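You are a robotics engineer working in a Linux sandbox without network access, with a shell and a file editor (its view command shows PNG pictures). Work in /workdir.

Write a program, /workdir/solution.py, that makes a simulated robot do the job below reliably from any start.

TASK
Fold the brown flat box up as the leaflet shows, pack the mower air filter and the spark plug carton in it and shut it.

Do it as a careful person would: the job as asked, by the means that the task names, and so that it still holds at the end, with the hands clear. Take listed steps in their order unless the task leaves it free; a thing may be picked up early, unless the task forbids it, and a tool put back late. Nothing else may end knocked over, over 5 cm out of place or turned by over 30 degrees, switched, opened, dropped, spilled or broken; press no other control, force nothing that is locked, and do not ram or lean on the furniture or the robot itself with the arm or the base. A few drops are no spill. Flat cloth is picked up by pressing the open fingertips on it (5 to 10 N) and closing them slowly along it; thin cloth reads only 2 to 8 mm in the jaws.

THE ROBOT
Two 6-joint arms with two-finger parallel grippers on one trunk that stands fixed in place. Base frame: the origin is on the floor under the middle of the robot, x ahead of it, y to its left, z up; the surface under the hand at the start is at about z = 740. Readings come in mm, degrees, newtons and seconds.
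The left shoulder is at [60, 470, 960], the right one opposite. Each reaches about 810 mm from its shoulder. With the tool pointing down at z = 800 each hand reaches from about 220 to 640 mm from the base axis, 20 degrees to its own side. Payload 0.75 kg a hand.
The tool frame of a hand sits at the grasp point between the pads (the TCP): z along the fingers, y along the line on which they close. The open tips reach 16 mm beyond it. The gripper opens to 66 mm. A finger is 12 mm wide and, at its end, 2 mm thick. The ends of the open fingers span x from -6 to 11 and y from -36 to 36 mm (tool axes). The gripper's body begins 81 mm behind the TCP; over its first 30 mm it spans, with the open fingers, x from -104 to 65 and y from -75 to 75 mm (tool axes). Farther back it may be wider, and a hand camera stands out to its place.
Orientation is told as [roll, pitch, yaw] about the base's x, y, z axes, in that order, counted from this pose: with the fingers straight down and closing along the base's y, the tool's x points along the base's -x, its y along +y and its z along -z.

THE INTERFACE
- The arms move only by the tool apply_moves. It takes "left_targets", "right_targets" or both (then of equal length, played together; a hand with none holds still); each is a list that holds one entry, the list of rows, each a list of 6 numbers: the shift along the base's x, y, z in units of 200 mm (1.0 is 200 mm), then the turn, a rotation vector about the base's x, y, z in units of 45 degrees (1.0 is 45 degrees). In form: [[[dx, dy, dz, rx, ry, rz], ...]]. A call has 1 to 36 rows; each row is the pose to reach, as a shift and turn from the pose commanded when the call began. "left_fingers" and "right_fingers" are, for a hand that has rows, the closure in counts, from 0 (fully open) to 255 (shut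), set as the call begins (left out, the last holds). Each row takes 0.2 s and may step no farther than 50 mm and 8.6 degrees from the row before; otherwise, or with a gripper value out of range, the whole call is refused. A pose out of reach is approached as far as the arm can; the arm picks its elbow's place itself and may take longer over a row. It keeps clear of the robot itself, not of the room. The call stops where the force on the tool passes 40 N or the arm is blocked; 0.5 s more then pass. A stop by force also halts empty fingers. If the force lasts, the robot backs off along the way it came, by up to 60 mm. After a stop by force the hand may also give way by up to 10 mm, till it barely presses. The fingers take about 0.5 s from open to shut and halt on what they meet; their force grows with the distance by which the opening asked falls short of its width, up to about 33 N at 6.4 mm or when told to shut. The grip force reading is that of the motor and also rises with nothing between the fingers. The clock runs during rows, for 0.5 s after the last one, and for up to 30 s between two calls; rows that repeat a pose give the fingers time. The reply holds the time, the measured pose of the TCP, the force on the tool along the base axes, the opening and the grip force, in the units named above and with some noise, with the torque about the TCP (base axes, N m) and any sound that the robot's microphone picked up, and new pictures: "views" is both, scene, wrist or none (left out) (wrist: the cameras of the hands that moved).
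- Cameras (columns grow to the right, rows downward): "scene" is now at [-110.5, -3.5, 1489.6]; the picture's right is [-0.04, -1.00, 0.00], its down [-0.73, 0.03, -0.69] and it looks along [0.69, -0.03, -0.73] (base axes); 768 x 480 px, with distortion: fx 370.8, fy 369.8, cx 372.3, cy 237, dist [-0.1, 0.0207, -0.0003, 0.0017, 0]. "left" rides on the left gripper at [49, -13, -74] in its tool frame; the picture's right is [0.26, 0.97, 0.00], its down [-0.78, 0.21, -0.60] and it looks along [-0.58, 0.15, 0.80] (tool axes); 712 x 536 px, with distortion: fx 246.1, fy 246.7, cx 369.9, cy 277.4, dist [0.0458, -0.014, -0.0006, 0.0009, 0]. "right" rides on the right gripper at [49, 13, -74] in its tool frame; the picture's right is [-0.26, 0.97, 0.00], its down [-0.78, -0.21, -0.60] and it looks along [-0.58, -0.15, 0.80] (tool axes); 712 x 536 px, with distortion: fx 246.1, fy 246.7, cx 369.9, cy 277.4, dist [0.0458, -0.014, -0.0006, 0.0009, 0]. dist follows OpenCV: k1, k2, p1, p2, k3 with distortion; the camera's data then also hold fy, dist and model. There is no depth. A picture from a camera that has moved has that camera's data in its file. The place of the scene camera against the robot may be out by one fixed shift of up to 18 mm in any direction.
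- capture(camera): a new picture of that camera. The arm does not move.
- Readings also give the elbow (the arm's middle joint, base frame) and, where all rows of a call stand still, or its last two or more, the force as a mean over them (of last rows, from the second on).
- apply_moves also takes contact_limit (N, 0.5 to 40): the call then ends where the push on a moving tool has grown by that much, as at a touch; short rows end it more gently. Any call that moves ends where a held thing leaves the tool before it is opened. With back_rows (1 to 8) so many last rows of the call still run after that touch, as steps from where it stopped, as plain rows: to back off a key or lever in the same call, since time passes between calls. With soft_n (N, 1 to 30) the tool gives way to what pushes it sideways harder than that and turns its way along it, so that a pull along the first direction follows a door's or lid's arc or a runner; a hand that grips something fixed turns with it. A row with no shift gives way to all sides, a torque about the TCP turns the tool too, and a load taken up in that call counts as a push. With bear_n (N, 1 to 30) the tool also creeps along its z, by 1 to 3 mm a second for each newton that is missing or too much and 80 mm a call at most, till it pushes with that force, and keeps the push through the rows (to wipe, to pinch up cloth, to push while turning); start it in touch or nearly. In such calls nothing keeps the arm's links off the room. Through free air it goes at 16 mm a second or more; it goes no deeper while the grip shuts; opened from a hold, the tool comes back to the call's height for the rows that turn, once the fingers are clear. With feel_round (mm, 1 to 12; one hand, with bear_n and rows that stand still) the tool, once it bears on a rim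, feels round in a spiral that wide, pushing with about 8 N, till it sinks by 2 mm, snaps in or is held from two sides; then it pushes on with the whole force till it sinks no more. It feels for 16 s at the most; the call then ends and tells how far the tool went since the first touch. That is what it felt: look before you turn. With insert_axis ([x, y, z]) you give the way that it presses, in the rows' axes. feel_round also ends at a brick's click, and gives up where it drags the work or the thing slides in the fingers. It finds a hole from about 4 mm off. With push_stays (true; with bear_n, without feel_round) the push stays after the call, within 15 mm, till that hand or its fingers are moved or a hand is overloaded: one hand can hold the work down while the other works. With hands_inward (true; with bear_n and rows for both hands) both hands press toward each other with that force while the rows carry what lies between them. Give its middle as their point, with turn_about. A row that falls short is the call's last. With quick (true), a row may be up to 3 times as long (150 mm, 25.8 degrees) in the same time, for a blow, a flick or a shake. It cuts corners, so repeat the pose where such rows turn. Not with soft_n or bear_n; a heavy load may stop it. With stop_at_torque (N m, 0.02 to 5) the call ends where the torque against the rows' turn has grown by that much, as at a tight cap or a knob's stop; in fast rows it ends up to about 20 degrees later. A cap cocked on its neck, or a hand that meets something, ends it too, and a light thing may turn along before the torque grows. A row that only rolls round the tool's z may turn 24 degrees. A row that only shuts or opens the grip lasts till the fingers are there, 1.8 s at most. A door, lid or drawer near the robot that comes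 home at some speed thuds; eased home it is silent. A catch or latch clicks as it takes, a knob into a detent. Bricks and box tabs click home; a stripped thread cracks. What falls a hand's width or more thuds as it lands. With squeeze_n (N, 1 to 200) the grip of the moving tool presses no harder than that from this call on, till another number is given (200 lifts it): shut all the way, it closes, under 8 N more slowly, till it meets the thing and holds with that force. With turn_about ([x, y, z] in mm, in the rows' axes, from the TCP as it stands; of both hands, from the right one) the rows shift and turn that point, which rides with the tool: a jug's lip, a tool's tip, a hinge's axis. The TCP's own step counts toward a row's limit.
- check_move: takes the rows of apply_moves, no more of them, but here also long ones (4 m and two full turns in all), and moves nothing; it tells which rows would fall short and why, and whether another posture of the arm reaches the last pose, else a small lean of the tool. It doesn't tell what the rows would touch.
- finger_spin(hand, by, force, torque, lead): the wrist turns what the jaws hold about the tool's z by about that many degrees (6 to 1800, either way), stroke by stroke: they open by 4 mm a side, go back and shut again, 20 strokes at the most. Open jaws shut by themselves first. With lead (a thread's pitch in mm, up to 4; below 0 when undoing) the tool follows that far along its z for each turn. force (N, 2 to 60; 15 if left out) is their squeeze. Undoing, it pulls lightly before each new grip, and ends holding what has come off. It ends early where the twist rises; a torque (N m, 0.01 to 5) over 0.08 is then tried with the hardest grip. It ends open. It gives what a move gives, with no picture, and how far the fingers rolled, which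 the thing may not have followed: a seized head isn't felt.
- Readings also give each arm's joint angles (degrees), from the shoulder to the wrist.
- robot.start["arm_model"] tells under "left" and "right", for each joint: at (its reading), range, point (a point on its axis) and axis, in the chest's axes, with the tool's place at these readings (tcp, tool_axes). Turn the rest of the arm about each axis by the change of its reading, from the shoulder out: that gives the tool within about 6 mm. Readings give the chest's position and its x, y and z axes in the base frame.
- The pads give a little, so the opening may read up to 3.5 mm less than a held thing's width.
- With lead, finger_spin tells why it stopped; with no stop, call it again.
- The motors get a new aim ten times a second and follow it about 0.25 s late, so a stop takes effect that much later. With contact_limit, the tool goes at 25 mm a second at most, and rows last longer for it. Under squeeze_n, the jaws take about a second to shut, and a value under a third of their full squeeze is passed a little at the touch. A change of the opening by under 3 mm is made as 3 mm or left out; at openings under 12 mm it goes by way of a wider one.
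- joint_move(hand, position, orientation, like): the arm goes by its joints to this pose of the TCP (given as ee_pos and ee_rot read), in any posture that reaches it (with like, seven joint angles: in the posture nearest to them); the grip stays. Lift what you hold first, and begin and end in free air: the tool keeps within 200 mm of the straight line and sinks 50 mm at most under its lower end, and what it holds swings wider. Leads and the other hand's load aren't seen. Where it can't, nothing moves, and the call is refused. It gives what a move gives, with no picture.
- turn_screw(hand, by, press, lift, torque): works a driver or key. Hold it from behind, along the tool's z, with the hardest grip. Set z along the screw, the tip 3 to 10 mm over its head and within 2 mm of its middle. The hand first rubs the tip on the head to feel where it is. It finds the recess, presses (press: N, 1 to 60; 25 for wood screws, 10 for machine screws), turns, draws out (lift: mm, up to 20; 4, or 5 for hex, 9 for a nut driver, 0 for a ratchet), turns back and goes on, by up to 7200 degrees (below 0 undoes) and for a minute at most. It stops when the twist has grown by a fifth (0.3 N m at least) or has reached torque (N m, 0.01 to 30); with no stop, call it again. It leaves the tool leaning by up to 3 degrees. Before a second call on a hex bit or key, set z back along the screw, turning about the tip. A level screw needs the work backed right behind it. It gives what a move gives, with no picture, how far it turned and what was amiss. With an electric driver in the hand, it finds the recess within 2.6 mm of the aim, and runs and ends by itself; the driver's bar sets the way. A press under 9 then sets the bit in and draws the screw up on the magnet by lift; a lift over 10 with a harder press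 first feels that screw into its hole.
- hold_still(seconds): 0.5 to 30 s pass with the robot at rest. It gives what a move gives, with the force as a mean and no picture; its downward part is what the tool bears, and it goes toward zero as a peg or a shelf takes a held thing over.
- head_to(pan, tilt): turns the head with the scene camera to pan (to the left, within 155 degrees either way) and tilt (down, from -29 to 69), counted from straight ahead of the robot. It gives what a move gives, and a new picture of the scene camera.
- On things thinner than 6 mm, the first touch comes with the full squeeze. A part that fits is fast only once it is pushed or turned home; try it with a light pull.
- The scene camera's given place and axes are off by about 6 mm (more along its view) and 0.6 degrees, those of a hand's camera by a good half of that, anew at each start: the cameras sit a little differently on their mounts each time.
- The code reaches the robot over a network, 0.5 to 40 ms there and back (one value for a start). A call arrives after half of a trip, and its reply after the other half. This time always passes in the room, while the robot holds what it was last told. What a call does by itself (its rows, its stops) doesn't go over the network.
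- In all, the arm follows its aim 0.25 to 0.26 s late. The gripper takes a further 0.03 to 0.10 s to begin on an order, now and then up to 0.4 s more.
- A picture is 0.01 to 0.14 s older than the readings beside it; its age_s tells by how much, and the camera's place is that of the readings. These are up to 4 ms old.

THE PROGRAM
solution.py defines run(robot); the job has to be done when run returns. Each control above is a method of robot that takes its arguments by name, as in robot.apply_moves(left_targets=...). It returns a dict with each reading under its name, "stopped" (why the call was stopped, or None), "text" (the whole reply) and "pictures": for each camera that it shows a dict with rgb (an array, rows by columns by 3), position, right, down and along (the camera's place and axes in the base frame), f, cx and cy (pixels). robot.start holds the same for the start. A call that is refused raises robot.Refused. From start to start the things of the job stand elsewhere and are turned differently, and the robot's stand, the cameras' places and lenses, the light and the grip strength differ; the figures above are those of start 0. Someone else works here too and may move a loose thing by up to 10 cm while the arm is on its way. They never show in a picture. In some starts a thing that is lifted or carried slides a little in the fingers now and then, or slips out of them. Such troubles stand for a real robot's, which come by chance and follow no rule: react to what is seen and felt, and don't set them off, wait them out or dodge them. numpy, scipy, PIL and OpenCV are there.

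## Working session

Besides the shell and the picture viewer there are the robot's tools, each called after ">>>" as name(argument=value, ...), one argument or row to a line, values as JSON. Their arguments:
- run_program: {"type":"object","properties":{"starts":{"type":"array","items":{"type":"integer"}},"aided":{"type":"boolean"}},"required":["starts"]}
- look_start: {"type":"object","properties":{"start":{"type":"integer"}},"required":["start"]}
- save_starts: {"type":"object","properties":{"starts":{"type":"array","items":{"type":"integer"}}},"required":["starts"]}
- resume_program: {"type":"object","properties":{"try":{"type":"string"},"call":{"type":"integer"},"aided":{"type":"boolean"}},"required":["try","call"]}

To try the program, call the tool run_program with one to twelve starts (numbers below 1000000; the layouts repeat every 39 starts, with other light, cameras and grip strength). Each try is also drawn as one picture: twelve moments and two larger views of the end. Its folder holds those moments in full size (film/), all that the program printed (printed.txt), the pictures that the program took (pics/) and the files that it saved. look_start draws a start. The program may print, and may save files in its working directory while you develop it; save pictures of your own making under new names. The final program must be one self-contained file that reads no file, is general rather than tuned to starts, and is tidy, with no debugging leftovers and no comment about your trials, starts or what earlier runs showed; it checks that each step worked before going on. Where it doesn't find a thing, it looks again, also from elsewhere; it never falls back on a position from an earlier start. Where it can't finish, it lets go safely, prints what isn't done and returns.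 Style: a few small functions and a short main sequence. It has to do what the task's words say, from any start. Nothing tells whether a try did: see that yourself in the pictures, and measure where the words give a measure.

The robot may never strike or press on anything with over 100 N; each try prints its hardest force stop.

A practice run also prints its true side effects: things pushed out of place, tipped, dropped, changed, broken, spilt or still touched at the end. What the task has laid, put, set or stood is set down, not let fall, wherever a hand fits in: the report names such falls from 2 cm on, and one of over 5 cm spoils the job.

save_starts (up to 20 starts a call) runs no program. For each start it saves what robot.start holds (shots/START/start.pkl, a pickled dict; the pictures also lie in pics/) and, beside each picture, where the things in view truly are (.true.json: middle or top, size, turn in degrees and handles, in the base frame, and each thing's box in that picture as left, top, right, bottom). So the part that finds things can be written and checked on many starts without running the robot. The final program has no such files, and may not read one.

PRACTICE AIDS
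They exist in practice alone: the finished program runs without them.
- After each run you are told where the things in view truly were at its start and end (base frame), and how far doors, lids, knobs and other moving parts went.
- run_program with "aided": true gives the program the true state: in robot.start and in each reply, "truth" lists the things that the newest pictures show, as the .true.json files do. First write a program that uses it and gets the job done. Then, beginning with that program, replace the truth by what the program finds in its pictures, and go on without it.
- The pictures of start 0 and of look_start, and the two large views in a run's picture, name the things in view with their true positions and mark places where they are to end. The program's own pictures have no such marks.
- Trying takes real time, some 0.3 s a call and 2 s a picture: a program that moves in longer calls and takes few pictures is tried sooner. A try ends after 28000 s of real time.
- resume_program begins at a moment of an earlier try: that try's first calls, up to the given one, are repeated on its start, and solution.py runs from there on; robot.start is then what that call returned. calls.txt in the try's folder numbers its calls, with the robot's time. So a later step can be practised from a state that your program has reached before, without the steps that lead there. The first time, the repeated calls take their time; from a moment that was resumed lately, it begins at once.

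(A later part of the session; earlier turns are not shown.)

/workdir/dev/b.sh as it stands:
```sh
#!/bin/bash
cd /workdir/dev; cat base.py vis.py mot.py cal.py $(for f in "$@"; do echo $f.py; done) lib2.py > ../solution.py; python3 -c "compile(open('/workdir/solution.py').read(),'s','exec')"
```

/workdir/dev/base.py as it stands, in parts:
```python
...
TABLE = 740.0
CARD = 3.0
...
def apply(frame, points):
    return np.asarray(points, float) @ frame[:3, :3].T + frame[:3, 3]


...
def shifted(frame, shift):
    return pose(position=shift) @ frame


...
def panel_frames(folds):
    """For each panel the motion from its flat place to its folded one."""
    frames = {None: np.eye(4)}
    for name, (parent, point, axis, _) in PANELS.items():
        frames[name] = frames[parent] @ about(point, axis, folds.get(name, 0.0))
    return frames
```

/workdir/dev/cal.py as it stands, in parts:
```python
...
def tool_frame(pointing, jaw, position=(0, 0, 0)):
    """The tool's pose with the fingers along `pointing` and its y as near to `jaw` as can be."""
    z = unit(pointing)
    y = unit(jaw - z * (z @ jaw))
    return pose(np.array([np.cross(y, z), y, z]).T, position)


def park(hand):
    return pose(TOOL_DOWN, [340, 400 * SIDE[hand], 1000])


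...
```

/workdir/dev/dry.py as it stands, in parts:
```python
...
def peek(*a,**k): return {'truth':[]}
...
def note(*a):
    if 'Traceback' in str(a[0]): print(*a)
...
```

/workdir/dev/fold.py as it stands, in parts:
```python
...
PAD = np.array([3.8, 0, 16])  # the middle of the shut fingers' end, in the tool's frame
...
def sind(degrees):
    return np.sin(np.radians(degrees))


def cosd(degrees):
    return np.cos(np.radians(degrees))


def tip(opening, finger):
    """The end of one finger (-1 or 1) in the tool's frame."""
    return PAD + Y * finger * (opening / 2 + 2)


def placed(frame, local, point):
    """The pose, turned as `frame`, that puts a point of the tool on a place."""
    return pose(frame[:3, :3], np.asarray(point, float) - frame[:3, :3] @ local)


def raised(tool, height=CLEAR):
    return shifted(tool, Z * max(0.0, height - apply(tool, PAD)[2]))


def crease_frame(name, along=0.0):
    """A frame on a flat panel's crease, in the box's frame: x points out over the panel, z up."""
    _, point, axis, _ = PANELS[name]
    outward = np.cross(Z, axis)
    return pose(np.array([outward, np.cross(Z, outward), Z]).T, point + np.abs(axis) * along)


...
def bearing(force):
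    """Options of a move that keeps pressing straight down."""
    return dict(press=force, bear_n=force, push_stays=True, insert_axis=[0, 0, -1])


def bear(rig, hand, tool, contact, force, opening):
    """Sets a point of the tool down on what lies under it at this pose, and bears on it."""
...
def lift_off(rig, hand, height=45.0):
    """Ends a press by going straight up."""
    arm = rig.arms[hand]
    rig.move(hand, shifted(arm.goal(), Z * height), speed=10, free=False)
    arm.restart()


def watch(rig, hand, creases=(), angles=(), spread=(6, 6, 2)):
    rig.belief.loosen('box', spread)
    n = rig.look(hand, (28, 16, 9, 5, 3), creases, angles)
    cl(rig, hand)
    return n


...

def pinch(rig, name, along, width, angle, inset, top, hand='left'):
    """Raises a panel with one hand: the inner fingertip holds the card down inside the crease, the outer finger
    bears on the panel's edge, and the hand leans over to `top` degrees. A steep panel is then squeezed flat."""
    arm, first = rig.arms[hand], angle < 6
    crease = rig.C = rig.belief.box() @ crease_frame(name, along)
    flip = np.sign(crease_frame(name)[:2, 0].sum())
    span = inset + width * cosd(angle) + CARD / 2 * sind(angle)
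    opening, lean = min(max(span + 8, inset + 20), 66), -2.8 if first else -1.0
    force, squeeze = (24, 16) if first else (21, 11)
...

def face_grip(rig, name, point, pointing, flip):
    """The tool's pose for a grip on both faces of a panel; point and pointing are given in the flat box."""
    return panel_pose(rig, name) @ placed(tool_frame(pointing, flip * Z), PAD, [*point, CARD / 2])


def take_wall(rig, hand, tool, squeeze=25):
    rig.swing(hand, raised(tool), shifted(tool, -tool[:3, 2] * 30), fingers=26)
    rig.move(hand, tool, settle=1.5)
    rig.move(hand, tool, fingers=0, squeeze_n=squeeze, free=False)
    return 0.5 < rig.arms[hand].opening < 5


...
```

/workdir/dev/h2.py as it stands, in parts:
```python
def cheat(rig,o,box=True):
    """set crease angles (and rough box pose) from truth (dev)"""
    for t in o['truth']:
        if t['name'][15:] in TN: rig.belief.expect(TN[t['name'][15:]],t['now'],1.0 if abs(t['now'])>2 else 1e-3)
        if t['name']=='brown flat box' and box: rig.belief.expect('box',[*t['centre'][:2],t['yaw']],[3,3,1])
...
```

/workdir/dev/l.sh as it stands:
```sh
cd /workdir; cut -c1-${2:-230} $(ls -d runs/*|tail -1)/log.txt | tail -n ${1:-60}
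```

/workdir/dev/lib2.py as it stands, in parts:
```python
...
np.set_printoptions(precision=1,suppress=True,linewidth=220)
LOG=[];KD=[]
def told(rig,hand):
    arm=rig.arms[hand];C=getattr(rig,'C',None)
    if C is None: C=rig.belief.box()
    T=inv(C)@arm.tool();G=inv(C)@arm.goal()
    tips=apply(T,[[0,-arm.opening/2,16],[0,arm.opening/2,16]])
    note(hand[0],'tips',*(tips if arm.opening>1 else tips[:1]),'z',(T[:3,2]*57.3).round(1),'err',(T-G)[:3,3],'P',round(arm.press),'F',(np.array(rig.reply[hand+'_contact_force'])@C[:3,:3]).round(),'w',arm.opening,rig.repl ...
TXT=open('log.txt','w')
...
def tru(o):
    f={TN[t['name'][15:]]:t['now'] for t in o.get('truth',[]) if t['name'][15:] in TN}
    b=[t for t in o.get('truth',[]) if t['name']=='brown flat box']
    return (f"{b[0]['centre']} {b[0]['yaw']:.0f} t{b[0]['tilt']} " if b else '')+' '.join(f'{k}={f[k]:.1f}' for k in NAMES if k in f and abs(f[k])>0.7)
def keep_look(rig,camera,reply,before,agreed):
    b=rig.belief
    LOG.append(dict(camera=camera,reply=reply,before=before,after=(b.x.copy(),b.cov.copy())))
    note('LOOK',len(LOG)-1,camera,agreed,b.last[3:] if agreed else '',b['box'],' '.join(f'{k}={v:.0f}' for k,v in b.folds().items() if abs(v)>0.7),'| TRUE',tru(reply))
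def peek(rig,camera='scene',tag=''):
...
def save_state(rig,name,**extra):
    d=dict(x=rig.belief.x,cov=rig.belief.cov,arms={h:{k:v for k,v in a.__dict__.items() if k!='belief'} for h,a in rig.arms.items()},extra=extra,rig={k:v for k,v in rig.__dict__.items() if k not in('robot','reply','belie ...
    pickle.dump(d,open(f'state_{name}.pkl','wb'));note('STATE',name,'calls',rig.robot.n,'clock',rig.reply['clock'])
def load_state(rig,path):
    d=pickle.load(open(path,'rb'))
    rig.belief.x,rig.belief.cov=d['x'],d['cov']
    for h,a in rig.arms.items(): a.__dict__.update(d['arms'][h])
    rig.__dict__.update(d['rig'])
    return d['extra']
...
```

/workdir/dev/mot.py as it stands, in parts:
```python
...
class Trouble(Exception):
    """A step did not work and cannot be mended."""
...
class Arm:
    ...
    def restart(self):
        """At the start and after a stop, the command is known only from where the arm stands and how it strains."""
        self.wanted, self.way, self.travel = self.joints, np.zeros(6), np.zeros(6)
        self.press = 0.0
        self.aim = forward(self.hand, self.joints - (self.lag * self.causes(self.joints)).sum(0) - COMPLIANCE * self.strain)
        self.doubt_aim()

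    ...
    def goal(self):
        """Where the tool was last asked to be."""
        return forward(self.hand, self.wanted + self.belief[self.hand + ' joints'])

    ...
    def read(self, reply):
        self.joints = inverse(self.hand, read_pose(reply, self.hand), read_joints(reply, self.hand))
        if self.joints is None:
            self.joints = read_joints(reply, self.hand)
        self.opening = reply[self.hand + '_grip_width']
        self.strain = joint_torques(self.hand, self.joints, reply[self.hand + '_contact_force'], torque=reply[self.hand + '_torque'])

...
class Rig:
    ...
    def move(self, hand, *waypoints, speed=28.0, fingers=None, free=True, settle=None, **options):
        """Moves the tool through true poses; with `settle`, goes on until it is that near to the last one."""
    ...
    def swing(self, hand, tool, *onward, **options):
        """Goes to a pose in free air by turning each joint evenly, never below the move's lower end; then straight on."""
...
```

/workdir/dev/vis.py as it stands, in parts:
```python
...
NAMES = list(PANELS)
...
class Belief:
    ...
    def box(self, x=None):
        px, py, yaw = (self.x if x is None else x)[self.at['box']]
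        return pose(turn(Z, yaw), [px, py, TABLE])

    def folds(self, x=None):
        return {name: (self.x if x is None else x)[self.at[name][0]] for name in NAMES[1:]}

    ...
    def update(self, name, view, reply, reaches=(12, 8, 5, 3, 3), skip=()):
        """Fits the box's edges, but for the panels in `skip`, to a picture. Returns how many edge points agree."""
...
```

```bash
cd /workdir; tail -1 runs/042_start4/calls.txt
python3 - <<'E'
s=open('dev/fold.py').read()
old=s[s.index('def pinch'):s.index('def face_grip')]
new='''def jaw_span(width, inset, lean, angle):
    """The opening at which leaning jaws, whose inner tip stands `inset` inside a crease, hold its panel at this angle."""
    reach = np.linspace(0, width, 50)
    x, z = inset + reach * cosd(angle) + CARD / 2 * sind(angle), reach * sind(angle) - CARD / 2 * (1 + cosd(angle))
    touched = z * cosd(lean) - x * sind(lean) > -2
    return (x * cosd(lean) + z * sind(lean))[touched].max(initial=0)


def pinch(rig, name, along, width, wanted):
    """Raises a panel with the left hand: the inner fingertip holds the card down inside the crease, the outer finger
    bears on the panel's edge, and the hand leans over and shuts. It folds so far that `wanted` degrees may stay."""
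    arm, angle = rig.arms['left'], rig.belief[name]
    flat = angle < 5
    inset = min(60 - width, 12) if flat else min(0.92 * width, 57 - width * cosd(angle))
    lean, top = (-2.8, 18) if flat else (-1.0, np.interp(inset, [18, 34], [49, 35]))
    force, squeeze = (24, 16) if flat else (21, 13)
    crease = rig.C = rig.belief.box() @ crease_frame(name, along)
    flip = np.sign(crease_frame(name)[:2, 0].sum())

    def standing(lean, opening):
        arm.contact = tip(opening, -flip)
        return crease @ placed(tool_frame([sind(lean), 0, -cosd(lean)], flip * X), arm.contact, [-inset - 2, 0, CARD / 2])

    span = jaw_span(width, inset, lean, angle)
    bear(rig, 'left', standing(lean, min(span + 9, 66)), arm.contact, force, min(span + 9, 66))
    rig.move('left', standing(lean, span), fingers=span - 6, squeeze_n=squeeze, speed=3, **bearing(force))
    last = max(jaw_span(width, inset, top, wanted / 0.6) - 2, 0)
    for _ in range(9):
        before, upright = arm.opening, lean < top
        lean, opening = min(lean + (21 if flat else 12.5), top), max(arm.opening - 10, last)
        rig.move('left', standing(lean, (arm.opening + opening) / 2), fingers=opening, squeeze_n=squeeze if upright else 20, speed=8, **bearing(force))
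        if lean == top and (arm.opening < last + 4 or arm.opening > before - 2 or angle < 18):
            break
    peek(rig, 'left', f'last {last:.1f}')
    rig.robot.hold_still(seconds=12 if arm.opening < 0.5 * width else 3)
    rig.move('left', standing(lean, arm.opening), **bearing(7))
    for share in (0.33, 0.67, 1.0)[0 if arm.opening < 35 else 2 * flat or 1:]:
        opening = arm.opening + (66 - arm.opening) * share
        rig.move('left', standing(top + (15 - top) * share, opening), fingers=opening, speed=10, **bearing(7))
    lift_off(rig, 'left', 20)
    rig.move('left', raised(standing(0, 66)))


def crease_up(rig, name, along, width, wanted):
    """Pinches a panel up, again and again, until it rests at about `wanted` degrees."""
    for _ in range(7):
        if rig.belief[name] >= wanted - 4:
            return
        pinch(rig, name, along, width, wanted)
        watch(rig, 'left', [name], np.arange(0, 120, 3.0))
    raise Trouble(f'the {name} does not stay up')


'''
s=s.replace(old,new)
open('dev/fold.py','w').write(s)
s=open('dev/lib2.py').read()
s=s.replace("""' '.join(f'{k}={f[k]:.1f}' for k in NAMES if k in f and abs(f[k])>0.7)""","""' '.join(f'{k}={f[k]:.1f}' for k in NAMES if k in f and abs(f[k]-SEEN.get(k,0))>0.3 and not SEEN.update({k:f[k]}))""").replace("LOG=[];KD=[]","LOG=[];KD=[];SEEN={};BEL={}")
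s=s.replace("for k,v in b.folds().items() if abs(v)>0.7)","for k,v in b.folds().items() if abs(v-BEL.get(k,0))>0.7 and not BEL.update({k:v}))")
open('dev/lib2.py','w').write(s)
E
cat > dev/e22.py <<'E'
def main(rig):
    load_state(rig,'/workdir/runs/042_start4/state_i.pkl')
    crease_up(rig,'wing-',221,41.3,88)
    save_state(rig,'j')
    crease_up(rig,'flap',0,40.8,101)
    save_state(rig,'k')
E
dev/b.sh h2 fold front e22 && python3 dev/dry.py
```

```text
431 822.0 s capture
dry ok
```

>>> resume_program(
  try="runs/042_start4",
  call=431,
  aided=true,
)

```text
start 4: the program ran to its end; ended at 1075 s after 135 calls; force stops 0; side effects: none; picture: runs/043_start4/film.png
truly, at the start (base frame, mm): brown flat box middle [303.0, 89.0, 741.0], turned 20.0 degrees; mower air filter middle [387.0, -162.0, 750.0], turned -9.0 degrees; brown flat box inside top [302.0, 91.0, 743.0], turned 20.0 degrees; spark plug carton middle [323.0, -303.0, 751.0], turned -81.0 degrees; brown flat box right side middle [412.0, 129.0, 741.0], turned to 0.0 degrees (shut 90.0, open 0.0); brown flat box front wall middle [340.0, -11.0, 741.0], turned to -0.0 degrees (shut 90.0, open 0.0); brown flat box wall top middle [349.0, -37.0, 741.0], turned to -0.0 degrees (shut 90.0, open 0.0); brown flat box right front ear middle [449.0, 28.0, 741.0], turned to -0.0 degrees (shut 90.0, open 0.0); brown flat box back wall middle [266.0, 189.0, 741.0], turned to -0.0 degrees (shut 90.0, open 0.0); brown flat box inner wall middle [359.0, -62.0, 741.0], turned to -0.0 degrees (shut 90.0, open 0.0); brown flat box left side middle [194.0, 49.0, 741.0], turned to 0.0 degrees (shut 90.0, open 0.0); brown flat box right back ear middle [375.0, 228.0, 741.0], turned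 to 0.0 degrees (shut 90.0, open 0.0); brown flat box left front ear middle [231.0, -52.0, 741.0], turned to -0.0 degrees (shut 90.0, open 0.0); leaflet middle [635.0, 157.0, 873.0], turned -86.0 degrees; brown flat box lid middle [231.0, 284.0, 741.0], turned to -0.0 degrees (shut 90.0, open 0.0); brown flat box right lid wing middle [330.0, 323.0, 741.0], turned to 0.0 degrees (shut 90.0, open 0.0)
truly, at the end (base frame, mm): brown flat box middle [432.0, 61.0, 742.0], turned 0.0 degrees; mower air filter middle [387.0, -162.0, 750.0], turned -9.0 degrees; brown flat box inside top [432.0, 63.0, 743.0], turned 0.0 degrees; spark plug carton middle [323.0, -303.0, 751.0], turned -81.0 degrees; brown flat box lid flap middle [431.0, 341.0, 761.0], turned to 99.5 degrees (shut 90.0, open 0.0); brown flat box lid middle [431.0, 268.0, 741.0], turned to 0.0 degrees (shut 90.0, open 0.0); brown flat box right lid wing middle [515.0, 271.0, 760.0], turned to 101.4 degrees (shut 90.0, open 0.0); brown flat box left lid wing middle [344.0, 271.0, 760.0], turned to 89.3 degrees (shut 90.0, open 0.0); brown flat box back wall middle [431.0, 167.0, 742.0], turned to -0.0 degrees (shut 90.0, open 0.0); brown flat box right back ear middle [496.0, 140.0, 767.0], turned to 88.5 degrees (shut 90.0, open 0.0); brown flat box left back ear middle [367.0, 139.0, 767.0], turned to 89.1 degrees (shut 90.0, open 0.0); leaflet middle [635.0, 157.0, 873.0], turned -86.0 degrees; brown flat box left side middle [340.0, 61.0, 766.0], turned to 88.8 degrees (shut 90.0, open 0.0); brown flat box right side middle [524.0, 61.0, 766.0], turned to 88.8 degrees (shut 90.0, open 0.0); brown flat box wall top middle [432.0, -18.0, 791.0], turned to 81.4 degrees (shut 90.0, open 0.0); brown flat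 box inner wall middle [432.0, -14.0, 767.0], turned to 97.6 degrees (shut 90.0, open 0.0)
truly, parts that move: brown flat box right side turns from 90 (shut) to 0 (open) degrees: 0 at the start, 0 to 88.9 on the way, 88.8 at the end; brown flat box front wall turns from 90 (shut) to 0 (open) degrees: -0 at the start, -0 to 89.5 on the way, 89.5 at the end; brown flat box wall top turns from 90 (shut) to 0 (open) degrees: -0 at the start, -0 to 81.4 on the way, 81.4 at the end; brown flat box right front ear turns from 90 (shut) to 0 (open) degrees: -0 at the start, -0 to 89.6 on the way, 89.6 at the end; brown flat box back wall turns from 90 (shut) to 0 (open) degrees: -0 at the start, -0.2 to -0 on the way, -0 at the end; brown flat box inner wall turns from 90 (shut) to 0 (open) degrees: -0 at the start, -0 to 97.6 on the way, 97.6 at the end; brown flat box left side turns from 90 (shut) to 0 (open) degrees: 0 at the start, 0 to 88.9 on the way, 88.8 at the end; brown flat box right back ear turns from 90 (shut) to 0 (open) degrees: 0 at the start, 0 to 88.7 on the way, 88.5 at the end
```

```bash
cd /workdir; dev/l.sh 250 200 | grep -v "P 7 F\| P 0 F\|cheat"
```

```text
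l tips [52.6  1.9 -0.6] [-10.5   1.7   2.4] z [ -2.7  -0.2 -57.2] err [ 1.9 -2.   1. ] P 24 F [-3. -2. 29.] w 63.2 0.2 t 829.7
l tips [43.3  2.4  0.2] [-7.6  2.2  2.4] z [ -2.5  -0.2 -57.2] err [ 3.1 -1.4  1.2] P 24 F [ 5. -1. 18.] w 50.9 10.6 t 830.8
l tips [38.8  3.3 18.2] [-7.8  3.2  2.7] z [ 18.1  -0.1 -54.4] err [ 5.6 -0.5  1.2] P 24 F [11. -3. 24.] w 49.1 14.5 t 833.0
PEEK 0 last 8.0 833.0 [386.0, 108.0, 742.0] 2 t0 rim=81.4 inner=97.6 flap=0.4 side+=88.9 back ear+=88.6 wing+=101.6 side-=88.9 front ear-=89.6 back ear-=89.1 wing-=27.2
scan ['wing-'] 0:0 3:0 6:0 9:0 12:0 15:-0 18:-4
LOOK 1 left 191 (524, 0.49412844828945757) [395.1 105.2   0.5] front=87 rim=81 inner=98 side+=89 front ear+=90 back ear+=89 wing+=102 side-=89 front ear-=90 back ear-=89 | TRUE [394.0, 106.0, 742.0] 1
l tips [49.6  1.6  1.3] [-16.1   0.8   2.6] z [ -1.2  -0.4 -57.3] err [ 0.2 -2.5  1.1] P 21 F [-2. -1. 24.] w 65.7 0.1 t 850.1
l tips [41.1  1.4  1.3] [-13.5   1.1   2.5] z [ -1.2  -0.2 -57.3] err [ 1.7 -2.5  0.9] P 21 F [ 4. -4. 18.] w 54.7 12.0 t 851.2
l tips [38.5  1.8 13.1] [-13.7   1.5   2.4] z [ 11.6  -0.4 -56.1] err [ 4.4 -2.   0.9] P 21 F [10. -6. 23.] w 53.3 11.1 t 852.9
l tips [32.8  2.2 23.6] [-12.5   2.    3.1] z [ 23.6  -0.3 -52.2] err [ 4.6 -1.6  1.2] P 21 F [10. -4. 22.] w 49.7 10.3 t 854.6
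l tips [25.4  2.6 30.8] [-9.4  2.5  4. ] z [ 34.9  -0.3 -45.5] err [ 6.6 -1.2  1.2] P 21 F [13. -4. 24.] w 43.9 10.5 t 856.4
l tips [12.8  5.2 32.5] [-11.3   5.1   4.5] z [ 43.4   0.1 -37.4] err [5.  1.3 0.8] P 21 F [14. -3. 22.] w 36.9 8.5 t 858.1
PEEK 2 last 7.5 858.1 [403.0, 103.0, 742.0] 0 t0 wing-=61.1
scan ['wing-'] 27:-6 30:0 33:-1 36:-11
LOOK 3 left 172 (529, 0.46458466676374127) [412.7 101.1   0.2] front=88 wing-=33 | TRUE [412.0, 102.0, 742.0] 1 t0 wing-=33.0
l tips [41.6  4.6  1. ] [-24.5   5.    2.6] z [ -1.4   0.1 -57.3] err [-1.9  1.   0.9] P 21 F [-3.  1. 13.] w 66.1 0.0 t 878.5
l tips [34.7  3.8  1.4] [-20.    4.4   2.4] z [ -1.   -0.  -57.3] err [1.1 0.3 0.9] P 21 F [ 7. -1. 18.] w 54.7 8.6 t 879.8
l tips [27.9  4.4 12.8] [-19.3   4.7   3.1] z [ 11.5   0.1 -56.1] err [2.4 0.7 1.1] P 21 F [ 9. -3. 23.] w 48.2 7.4 t 881.5
l tips [15.8  5.1 18.6] [-19.2   5.1   3.2] z [ 23.1   0.1 -52.4] err [ 1.3  1.3 -0.2] P 21 F [11. -4. 25.] w 38.2 0.0 t 883.2
l tips [ 1.5  5.2 19. ] [-19.3   5.2   3.5] z [ 34.1   0.2 -46. ] err [ 0.6  1.4 -1.3] P 21 F [10. -5. 24.] w 25.9 0.1 t 884.9
l tips [-9.5  5.7 13.5] [-19.5   5.7   3.4] z [ 40.7   0.2 -40.3] err [ 1.2  1.9 -1.9] P 21 F [13. -4. 25.] w 14.2 0.1 t 886.9
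PEEK 4 last 11.2 886.9 [410.0, 103.0, 742.0] 1 t0 wing-=136.9
scan ['wing-'] 78:0
LOOK 5 left 150 (495, 0.4222439021722412) [421.6  99.7   0.5] wing-=79 | TRUE [421.0, 101.0, 742.0] 1 t0 wing-=80.0
l tips [16.   1.7  1.7] [-39.4   1.2   2.9] z [ -1.3   0.1 -57.3] err [-1.2 -2.4  1.3] P 21 F [-3.  1. 23.] w 55.4 0.1 t 916.8
l tips [6.  1.6 2. ] [-35.8   1.4   2.9] z [ -1.2   0.2 -57.3] err [ 0.1 -2.3  1.4] P 21 F [-1.  1. 12.] w 41.8 3.6 t 918.0
l tips [-1.1  1.7  9.7] [-35.2   1.6   3. ] z [ 11.    0.1 -56.2] err [ 2.  -2.2  0.8] P 21 F [ 8. -5. 24.] w 34.7 5.2 t 919.7
l tips [-13.3   1.9  13.6] [-35.9   1.8   3.6] z [ 23.3   0.3 -52.4] err [ 0.  -2.   0.2] P 21 F [ 8. -6. 22.] w 24.7 0.9 t 921.9
l tips [-19.4   2.2  15.3] [-36.    2.    3.7] z [ 32.7   0.4 -47. ] err [ 1.2 -1.8  0.3] P 21 F [10. -7. 24.] w 20.2 0.1 t 923.7
PEEK 6 last 21.3 923.7 [419.0, 101.0, 742.0] 1 t0 wing-=150.1
scan ['wing-'] 87:-7 90:0 93:-2 96:-4 99:-5 102:-5 105:-4 108:-3 111:-2 114:-2 117:-2
LOOK 7 left 171 (492, 0.5077135092730701) [425.2  95.9   0.2] wing-=90 | TRUE [425.0, 97.0, 742.0] 1 t0 wing-=89.4
STATE j calls 66 clock 945.1
l tips [-12.8  -4.3   2.9] [49.1 -4.2  0.1] z [ -2.7  -0.4 -57.2] err [-0.8 -0.3  1.6] P 24 F [-1. -6. 24.] w 61.9 0.0 t 955.5
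l tips [-10.4  -3.9   3. ] [40.6 -3.7  0.4] z [ -2.9  -0.5 -57.2] err [0.7 0.2 1.6] P 24 F [ 2.  2. 21.] w 51.1 11.0 t 956.6
l tips [-9.4 -3.9  3.6] [37.1 -3.8 18.3] z [ 17.2  -0.3 -54.6] err [4.2 0.  1.7] P 24 F [ 6.  2. 23.] w 48.8 13.8 t 958.7
PEEK 8 last 6.1 958.7 [426.0, 99.0, 742.0] 1 t0 flap=26.1
scan ['flap'] 36:-9 39:0 42:-2
LOOK 9 left 39 (209, 1.0357512200070433) [427.1  91.9   0.3] flap=39 wing-=89 | TRUE [426.0, 90.0, 742.0] 1 t0 flap=9.8
l tips [-16.6  -3.8   2.9] [49.4 -3.8  1.6] z [ -1.1  -0.2 -57.3] err [0.2 0.1 1.4] P 21 F [-1. -4. 22.] w 66.1 0.1 t 975.9
l tips [-16.2  -3.5   2.6] [40.9 -3.2  1.7] z [ -0.9  -0.4 -57.3] err [0.5 0.6 1.2] P 21 F [-0. -0. 20.] w 57.2 11.2 t 977.0
l tips [-14.6  -3.4   3.3] [38.5 -3.4 14.1] z [ 11.5  -0.4 -56.1] err [3.1 0.5 1.6] P 21 F [ 2.  3. 18.] w 54.2 11.9 t 978.8
l tips [-10.1  -3.1   3.8] [33.9 -3.4 23.3] z [ 23.3  -0.1 -52.4] err [6.4 0.6 1.2] P 21 F [ 6.  4. 19.] w 48.2 8.6 t 980.5
l tips [-5.  -3.4  4.4] [28.6 -3.7 29.7] z [ 34.4   0.6 -45.8] err [11.5  0.1  1.4] P 21 F [11.  6. 22.] w 42.1 10.3 t 982.3
l tips [-5.9 -4.2  5.3] [17.8 -4.7 33. ] z [ 43.5   0.3 -37.2] err [11.2 -0.7  2.1] P 21 F [11.  5. 24.] w 36.5 14.7 t 984.0
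PEEK 10 last 2.7 984.0 [424.0, 83.0, 742.0] 0 t0 flap=61.6
scan ['flap'] 51:-9 54:0 57:-11
LOOK 11 left 25 (204, 1.3524828318722846) [427.8  78.8   1.2] front=90 flap=54 | TRUE [424.0, 73.0, 742.0] 0 t0 flap=33.1
l tips [-23.6  -4.7   3. ] [42.3 -5.2  1.9] z [ -1.   -0.4 -57.3] err [-0.9 -1.1  1.5] P 21 F [ 1.  1. 19.] w 65.9 0.1 t 1005.8
l tips [-22.2  -4.4   3.1] [33.8 -4.4  2.3] z [ -0.8  -0.5 -57.3] err [-0.2 -0.4  1.8] P 21 F [ 2.  0. 22.] w 56.0 13.3 t 1007.0
l tips [-19.3  -4.3   3.2] [28.2 -4.3 12.7] z [ 11.2  -0.6 -56.2] err [ 2.4 -0.4  1. ] P 21 F [ 6.  9. 26.] w 48.4 2.9 t 1008.7
l tips [-19.1  -4.6   3.7] [16.5 -4.8 19.5] z [ 23.2  -0.7 -52.4] err [ 1.8 -0.7  0.5] P 21 F [ 3.  4. 24.] w 38.9 0.6 t 1010.5
l tips [-18.4  -4.9   3.8] [ 5.2 -5.2 21.1] z [ 33.8  -0.6 -46.3] err [ 3.  -1.1 -0.3] P 21 F [ 6.  6. 24.] w 29.3 0.0 t 1012.2
l tips [-18.1  -5.2   4.1] [-5.6 -5.5 16.4] z [ 40.4  -0.3 -40.7] err [ 2.9 -1.5 -1.2] P 21 F [ 7.  8. 24.] w 17.5 0.0 t 1013.7
l tips [-17.7  -5.2   4.1] [-12.   -5.3   9.9] z [ 40.6  -0.3 -40.4] err [ 4.  -1.4 -0.4] P 21 F [ 6.  6. 23.] w 8.1 4.1 t 1014.8
PEEK 12 last 4.7 1014.8 [425.0, 75.0, 742.0] 0 t0 flap=154.0
scan ['flap'] 90:-1 93:0
LOOK 13 left 0  [425.1  70.   -0.4] flap=93 | TRUE [427.0, 65.0, 742.0] 0 t0 flap=92.2
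l tips [-38.   -3.1   2.9] [ 9.6 -3.4  1.9] z [ -1.2  -0.1 -57.3] err [-0.6  0.6  1.4] P 21 F [-0.  0. 24.] w 47.7 0.2 t 1043.8
l tips [-36.9  -2.9   3.1] [-0.5 -2.7  2.4] z [ -1.1  -0.3 -57.3] err [-0.6  1.1  1.6] P 21 F [ 1.  3. 16.] w 36.4 8.6 t 1045.1
l tips [-36.6  -3.1   3.1] [-7.9 -3.2  8.7] z [ 11.   -0.5 -56.2] err [0.1 0.8 0.9] P 21 F [ 1.  4. 19.] w 29.2 4.9 t 1046.8
l tips [-36.3  -3.3   3.7] [-18.5  -3.5  11.5] z [ 23.   -0.9 -52.5] err [-0.6  0.7  0.4] P 21 F [ 2.  6. 24.] w 19.4 0.1 t 1049.0
stopped stopped in row 6 (left hand): the held thing left the tool; the commanded pose is now the measured one
l tips [-35.7  -4.1   4. ] [-28.1  -4.3   9.3] z [ 32.9  -0.7 -46.9] err [-0.1 -0.2 -0.3] P 21 F [ 3.  7. 27.] w 9.2 29.9 t 1052.9
PEEK 14 last 10.1 1052.9 [428.0, 66.0, 742.0] 0 t0 flap=165.5
scan ['flap'] 93:-2 96:0
LOOK 15 left 0  [427.  65.   0.] flap=96 | TRUE [432.0, 61.0, 742.0] 0 t0 flap=99.5
STATE k calls 135 clock 1074.5
```

```bash
cd /workdir; tail -1 runs/043_start4/calls.txt
cat > dev/shut.py <<'E'


def lid_point(back, lid, inset):
    """A point (box frame) on the lid's outer face, `inset` from the flap's crease."""
    return apply(panel_frames({'back': back, 'lid': lid})['lid'], [0, 283.5 - inset, 0])


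def shut_lid(rig):
    box = rig.C = rig.belief.box()

    def at(point, lean=45):
        return box @ placed(tool_frame([0, -sind(lean), -cosd(lean)], Y), PAD + Y * 33, point)

    grip = face_grip(rig, 'side-', (-121, -25), [cosd(35), sind(35), 0], -1)
    note('grip', take_wall(rig, 'right', grip))
    bear(rig, 'left', at([0, 297, 1.5]), tip(66, 1), 3, 66)
    rig.move('left', at([0, 280, 1.5]), speed=4, press=3)
    rig.move('left', *[at(lid_point(a, a / 6, 4 + a / 2)) for a in (5, 10, 20, 30, 40)], speed=10, free=False)
    peek(rig)
    rig.move('left', *[at(lid_point(a, 10, 25)) for a in (50, 60, 70, 80, 92)], speed=12, free=False)
    peek(rig)
    for lid in (25, 40, 50, 58):
        rig.move('left', at(lid_point(92, lid - 6, 25)), at(lid_point(92, lid, 25)), speed=8, free=False)
        peek(rig)
    save_state(rig, 'm')
    rig.move('right', grip, fingers=24, free=False)
    rig.move('right', shifted(grip, -grip[:3, 2] * 45), shifted(grip, [0, -130, 90]), free=False)
    peek(rig, 'right')
    for lid in (66, 72, 78, 84, 90):
        rig.move('left', at(lid_point(90, lid, 25)), speed=6, free=False)
        peek(rig)
    rig.move('left', at(lid_point(90, 90, 25)), **bearing(12))
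    note('heard', rig.reply.get('heard'))
    peek(rig)
    lift_off(rig, 'left', 60)
    peek(rig)
    rig.robot.hold_still(seconds=5)
    peek(rig, 'right')
E
python3 - <<'E'
s=open('dev/lib2.py').read()
s=s.replace("'t',rig.reply['clock'])","'t',rig.reply['clock'],rig.reply.get('heard') or '')")
open('dev/lib2.py','w').write(s)
E
cat > dev/e23.py <<'E'
def main(rig):
    load_state(rig,'/workdir/runs/043_start4/state_k.pkl')
    o=peek(rig);cheat(rig,o)
    rig.swing('left',park('left'))
    shut_lid(rig)
E
dev/b.sh h2 fold front shut e23 && python3 dev/dry.py
```

```text
566 1074.5 s capture
dry ok
```

>>> resume_program(
  try="runs/043_start4",
  call=566,
  aided=true,
)

```text
start 4: the program ran to its end; ended at 1132 s after 43 calls; force stops 0; side effects: none; picture: runs/044_start4/film.png
truly, at the start (base frame, mm): brown flat box middle [303.0, 89.0, 741.0], turned 20.0 degrees; mower air filter middle [387.0, -162.0, 750.0], turned -9.0 degrees; brown flat box inside top [302.0, 91.0, 743.0], turned 20.0 degrees; spark plug carton middle [323.0, -303.0, 751.0], turned -81.0 degrees; brown flat box right side middle [412.0, 129.0, 741.0], turned to 0.0 degrees (shut 90.0, open 0.0); brown flat box front wall middle [340.0, -11.0, 741.0], turned to -0.0 degrees (shut 90.0, open 0.0); brown flat box wall top middle [349.0, -37.0, 741.0], turned to -0.0 degrees (shut 90.0, open 0.0); brown flat box right front ear middle [449.0, 28.0, 741.0], turned to -0.0 degrees (shut 90.0, open 0.0); brown flat box back wall middle [266.0, 189.0, 741.0], turned to -0.0 degrees (shut 90.0, open 0.0); brown flat box inner wall middle [359.0, -62.0, 741.0], turned to -0.0 degrees (shut 90.0, open 0.0); brown flat box left side middle [194.0, 49.0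, 741.0], turned to 0.0 degrees (shut 90.0, open 0.0); brown flat box right back ear middle [375.0, 228.0, 741.0], turned to 0.0 degrees (shut 90.0, open 0.0); brown flat box left front ear middle [231.0, -52.0, 741.0], turned to -0.0 degrees (shut 90.0, open 0.0); leaflet middle [635.0, 157.0, 873.0], turned -86.0 degrees; brown flat box lid middle [231.0, 284.0, 741.0], turned to -0.0 degrees (shut 90.0, open 0.0); brown flat box right lid wing middle [330.0, 323.0, 741.0], turned to 0.0 degrees (shut 90.0, open 0.0)
truly, at the end (base frame, mm): brown flat box middle [434.0, 62.0, 742.0], turned 0.0 degrees; mower air filter middle [387.0, -162.0, 750.0], turned -9.0 degrees; brown flat box inside top [434.0, 63.0, 743.0], turned 0.0 degrees; spark plug carton middle [323.0, -303.0, 751.0], turned -81.0 degrees; brown flat box wall top middle [434.0, -17.0, 791.0], turned to 81.4 degrees (shut 90.0, open 0.0); brown flat box inner wall middle [434.0, -13.0, 767.0], turned to 97.6 degrees (shut 90.0, open 0.0); brown flat box front wall middle [434.0, -20.0, 766.0], turned to 89.5 degrees (shut 90.0, open 0.0); brown flat box right side middle [526.0, 61.0, 766.0], turned to 88.8 degrees (shut 90.0, open 0.0); brown flat box left side middle [342.0, 62.0, 766.0], turned to 88.9 degrees (shut 90.0, open 0.0); brown flat box left back ear middle [370.0, 141.0, 766.0], turned to 89.1 degrees (shut 90.0, open 0.0); brown flat box right back ear middle [499.0, 140.0, 767.0], turned to 88.5 degrees (shut 90.0, open 0.0); brown flat box back wall middle [435.0, 168.0, 741.0], turned to -0.0 degrees (shut 90.0, open 0.0); leaflet middle [635.0, 157.0, 873.0], turned -86.0 degrees; brown flat box lid middle [435.0, 264.0, 770.0], turned to 21.4 degrees (shut 90.0, open 0.0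); brown flat box right lid wing middle [519.0, 259.0, 788.0], turned to 101.4 degrees (shut 90.0, open 0.0); brown flat box left lid wing middle [348.0, 260.0, 788.0], turned to 89.3 degrees (shut 90.0, open 0.0)
truly, parts that move: brown flat box right side turns from 90 (shut) to 0 (open) degrees: 0 at the start, 0 to 88.9 on the way, 88.8 at the end; brown flat box front wall turns from 90 (shut) to 0 (open) degrees: -0 at the start, -0 to 89.5 on the way, 89.5 at the end; brown flat box wall top turns from 90 (shut) to 0 (open) degrees: -0 at the start, -0 to 81.4 on the way, 81.4 at the end; brown flat box right front ear turns from 90 (shut) to 0 (open) degrees: -0 at the start, -0 to 89.6 on the way, 89.6 at the end; brown flat box back wall turns from 90 (shut) to 0 (open) degrees: -0 at the start, -0.2 to 0.1 on the way, -0 at the end; brown flat box inner wall turns from 90 (shut) to 0 (open) degrees: -0 at the start, -0 to 97.6 on the way, 97.6 at the end; brown flat box left side turns from 90 (shut) to 0 (open) degrees: 0 at the start, 0 to 88.9 on the way, 88.9 at the end; brown flat box right back ear turns from 90 (shut) to 0 (open) degrees: 0 at the start, 0 to 88.6 on the way, 88.5 at the end
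```

```bash
cd /workdir; dev/l.sh 250 200 | grep -v "P 7 F\|cheat"
```

```text
PEEK 0  1074.5 [432.0, 61.0, 742.0] 0 t0 rim=81.4 inner=97.6 flap=99.5 side+=88.8 back ear+=88.5 wing+=101.4 side-=88.8 back ear-=89.1 wing-=89.3
l tips [ 15.6  79.4 249.5] [ 81.1  79.8 249.1] z [ -0.4  -0.9 -57.3] err [-3.1 -7.2  6.8] P 0 F [-2. -7.  0.] w 65.5 0.0 t 1077.3 
r tips [-73.7 -37.   66.3] [-99.2 -37.2  65.6] z [  0.9  33.2 -46.7] err [6.2 1.9 8.1] P 0 F [0. 0. 3.] w 25.6 0.0 t 1082.9 
r tips [-79.8 -22.1  32.8] [-105.4  -22.    32.3] z [  1.   32.8 -46.9] err [-0.4 -0.2 -0.6] P 0 F [-4. -5.  3.] w 25.6 0.2 t 1085.3 
r tips [-90.1 -19.9  33.9] [-92.1 -19.9  33.8] z [  1.2  33.  -46.8] err [1.  1.9 0.7] P 0 F [-4. -6.  3.] w 2.0 29.9 t 1086.3 
grip True
l tips [ -0.4 250.9  77.8] [ -2.7 297.2  31.6] z [ -0.2 -40.5 -40.5] err [-5.3  0.4 -0.1] P 0 F [3. 0. 2.] w 65.5 0.1 t 1090.0 
l tips [  3.6 251.   52.9] [  3.6 297.2   6.5] z [  0.2 -40.6 -40.4] err [-0.3  0.5 -1.2] P 0 F [-5.  1.  3.] w 65.5 0.1 t 1092.5 
l tips [  3.4 251.   49.5] [  3.2 296.9   3.1] z [ -0.1 -40.7 -40.3] err [-0.5  0.4  1.4] P 0 F [-11.   2.  10.] w 65.2 0.0 t 1093.6 
l tips [  3.4 251.3  49. ] [  3.2 296.8   3.2] z [ -0.1 -40.7 -40.4] err [-0.5  0.5  1.2] P 3 F [-7.  2. 10.] w 64.6 0.1 t 1094.5 
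l tips [  6.4 239.5  49.3] [  5.9 285.8   3.1] z [  0.6 -40.5 -40.6] err [2.2 6.  1.4] P 3 F [-3.  9.  8.] w 65.5 0.0 t 1096.4 
l tips [  8.  166.5 175.4] [  8.  212.9 129.1] z [  1.2 -40.5 -40.6] err [3.8 4.4 3.1] P 0 F [-1.  3.  0.] w 65.5 0.0 t 1100.5 
PEEK 1  1100.5 [434.0, 61.0, 741.0] -1 t0 front=89.5 lid=56.0
l tips [  3.7   8.6 220.2] [  3.1  55.2 174.2] z [  0.4 -40.3 -40.8] err [-0.5  0.5 -2.1] P 0 F [-6.  5.  0.] w 65.5 0.0 t 1104.5 
PEEK 2  1104.5 [434.0, 61.0, 742.0] -1 t0 lid=21.4
l tips [  3.8 -21.7 208.7] [  3.5  25.  162.8] z [  0.4 -40.2 -40.8] err [-0.3  1.9 -2.7] P 0 F [-6.  4.  0.] w 65.5 0.1 t 1106.4 
PEEK 3  1106.4 [434.0, 61.0, 742.0] 0 t0 
l tips [  3.9 -49.9 189.8] [  3.9  -3.1 144. ] z [  0.4 -40.1 -40.9] err [-0.   1.4 -2.9] P 0 F [-6.  5.  1.] w 65.5 0.0 t 1108.3 
PEEK 4  1108.3 [434.0, 62.0, 742.0] 0 t0 
l tips [  3.6 -65.5 174. ] [  3.4 -18.7 128.1] z [  0.4 -40.1 -40.9] err [-0.4  1.3 -2.6] P 0 F [-6.  5.  1.] w 65.5 0.0 t 1110.1 
PEEK 5  1110.1 [434.0, 62.0, 742.0] 0 t0 
l tips [  2.5 -75.6 158.8] [  2.4 -28.8 113. ] z [  0.3 -40.1 -41. ] err [-1.5  1.3 -3.1] P 0 F [-6.  5.  1.] w 65.5 0.0 t 1111.6 
PEEK 6  1111.6 [434.0, 62.0, 742.0] 0 t0 
STATE m calls 24 clock 1111.6
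r tips [-77.8 -19.1  33.3] [-101.7  -19.    32.7] z [  1.4  33.  -46.8] err [ 2.3  2.8 -0.2] P 0 F [-0. -2.  1.] w 23.9 0.0 t 1112.8 
r tips [ -76.6 -151.1  124.4] [-100.4 -151.   123.9] z [  1.3  32.9 -46.9] err [3.6 0.8 1. ] P 0 F [ 4.  4. -3.] w 23.9 0.1 t 1115.3 
PEEK 7  1115.3 [434.0, 62.0, 742.0] 0 t0 
l tips [  2.6 -81.  148.2] [  2.7 -34.3 102.3] z [  0.4 -40.2 -40.9] err [-1.3  0.5 -1.9] P 0 F [-4.  4.  1.] w 65.5 0.0 t 1116.8 
PEEK 8  1116.8 [434.0, 62.0, 742.0] 0 t0 
l tips [  2.4 -85.5 135. ] [  2.4 -38.7  89.2] z [  0.3 -40.1 -40.9] err [-1.5  0.9 -2.6] P 0 F [-5.  5.  2.] w 65.5 0.2 t 1118.4 
PEEK 9  1118.4 [434.0, 62.0, 742.0] 0 t0 
l tips [  2.  -89.3 122.1] [  2.1 -42.8  75.9] z [  0.2 -40.4 -40.6] err [-1.8  0.6 -2.9] P 0 F [-6.  5.  2.] w 65.5 0.0 t 1119.9 
PEEK 10  1119.9 [434.0, 62.0, 742.0] 0 t0 
l tips [  2.2 -91.  109.3] [  2.3 -44.6  63.1] z [  0.2 -40.5 -40.6] err [-1.6  1.2 -2.5] P 0 F [-4.  4.  3.] w 65.5 0.0 t 1121.5 
PEEK 11  1121.5 [434.0, 62.0, 742.0] 0 t0 
l tips [  2.6 -91.7  96.4] [  2.7 -45.3  50.2] z [  0.3 -40.4 -40.6] err [-1.3  1.3 -2. ] P 0 F [-5.  4.  2.] w 65.5 0.0 t 1123.0 
PEEK 12  1123.0 [434.0, 62.0, 742.0] 0 t0 
l tips [ -2.4 -87.7  61.6] [ -2.6 -40.1  16.6] z [ -0.5 -39.4 -41.6] err [ -6.2   5.6 -35.9] P 12 F [-0.  1.  2.] w 65.5 0.1 t 1124.3 
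heard None
PEEK 13  1124.3 [434.0, 62.0, 742.0] 0 t0 
l tips [  0.5 -91.3 131. ] [  0.4 -44.6  85.1] z [  0.  -40.2 -40.9] err [ -3.3   1.8 -27.2] P 0 F [-0.  0. -4.] w 65.5 0.1 t 1126.7 
PEEK 14  1126.7 [434.0, 62.0, 742.0] 0 t0 
PEEK 15  1126.7 [434.0, 62.0, 742.0] 0 t0 
```

```bash
cd /workdir; tail -1 runs/044_start4/calls.txt
cat > dev/shut.py <<'E'


def lid_point(back, lid, inset):
    """Where (box frame) a fingertip that leans by 45 degrees is when it reaches `inset` under the lid's end."""
    slope = max(45, back + lid)
    return apply(panel_frames({'back': back, 'lid': lid})['lid'], [0, 283.5, 0]) - inset * np.array([0, cosd(slope), sind(slope)])


def shut_lid(rig):
    box = rig.C = rig.belief.box()
    lid0 = rig.belief['lid']

    def at(point, lean=45):
        return box @ placed(tool_frame([0, -sind(lean), -cosd(lean)], Y), PAD + Y * 33, point)

    grip = face_grip(rig, 'side-', (-121, -25), [cosd(35), sind(35), 0], -1)
    note('grip', take_wall(rig, 'right', grip))
    rig.swing('left', raised(at(lid_point(0, lid0, -25) + Y * 15), TABLE + 160), at(lid_point(0, lid0, -25) + Y * 15), at(lid_point(0, lid0, 35) + Y * 15), fingers=66)
    rig.move('left', *[at(lid_point(a, lid0, 35)) for a in (0, 10, 20, 30, 40)], speed=10, free=False)
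    peek(rig)
    rig.move('left', *[at(lid_point(a, lid0, 35 - (a - 40) / 5)) for a in (50, 60, 70, 80, 92)], speed=12, free=False)
    peek(rig)
    for lid in (35, 45, 52, 58):
        rig.move('left', at(lid_point(92, lid, 25)), speed=8, free=False)
        peek(rig)
    save_state(rig, 'm')
    rig.move('right', grip, fingers=24, free=False)
    rig.move('right', shifted(grip, -grip[:3, 2] * 45), shifted(grip, [0, -130, 90]), free=False)
    peek(rig, 'right')
    for lid in (66, 72, 78, 84, 90):
        rig.move('left', at(lid_point(90, lid, 25)), speed=6, free=False)
        peek(rig)
    rig.move('left', at(lid_point(90, 90, 25)), **bearing(12))
    peek(rig)
    lift_off(rig, 'left', 60)
    peek(rig)
    rig.robot.hold_still(seconds=5)
    peek(rig, 'right')
E
cat > dev/e23.py <<'E'
def main(rig):
    load_state(rig,'/workdir/runs/044_start4/state_m.pkl')
    for arm in rig.arms.values(): arm.read(rig.robot.start);arm.restart()
    rig.move('left',raised(rig.arms['left'].goal(),TABLE+200))
    o=peek(rig);cheat(rig,o)
    shut_lid(rig)
E
dev/b.sh h2 fold front shut e23 && python3 dev/dry.py
```

```text
609 1132.2 s capture
dry ok
```

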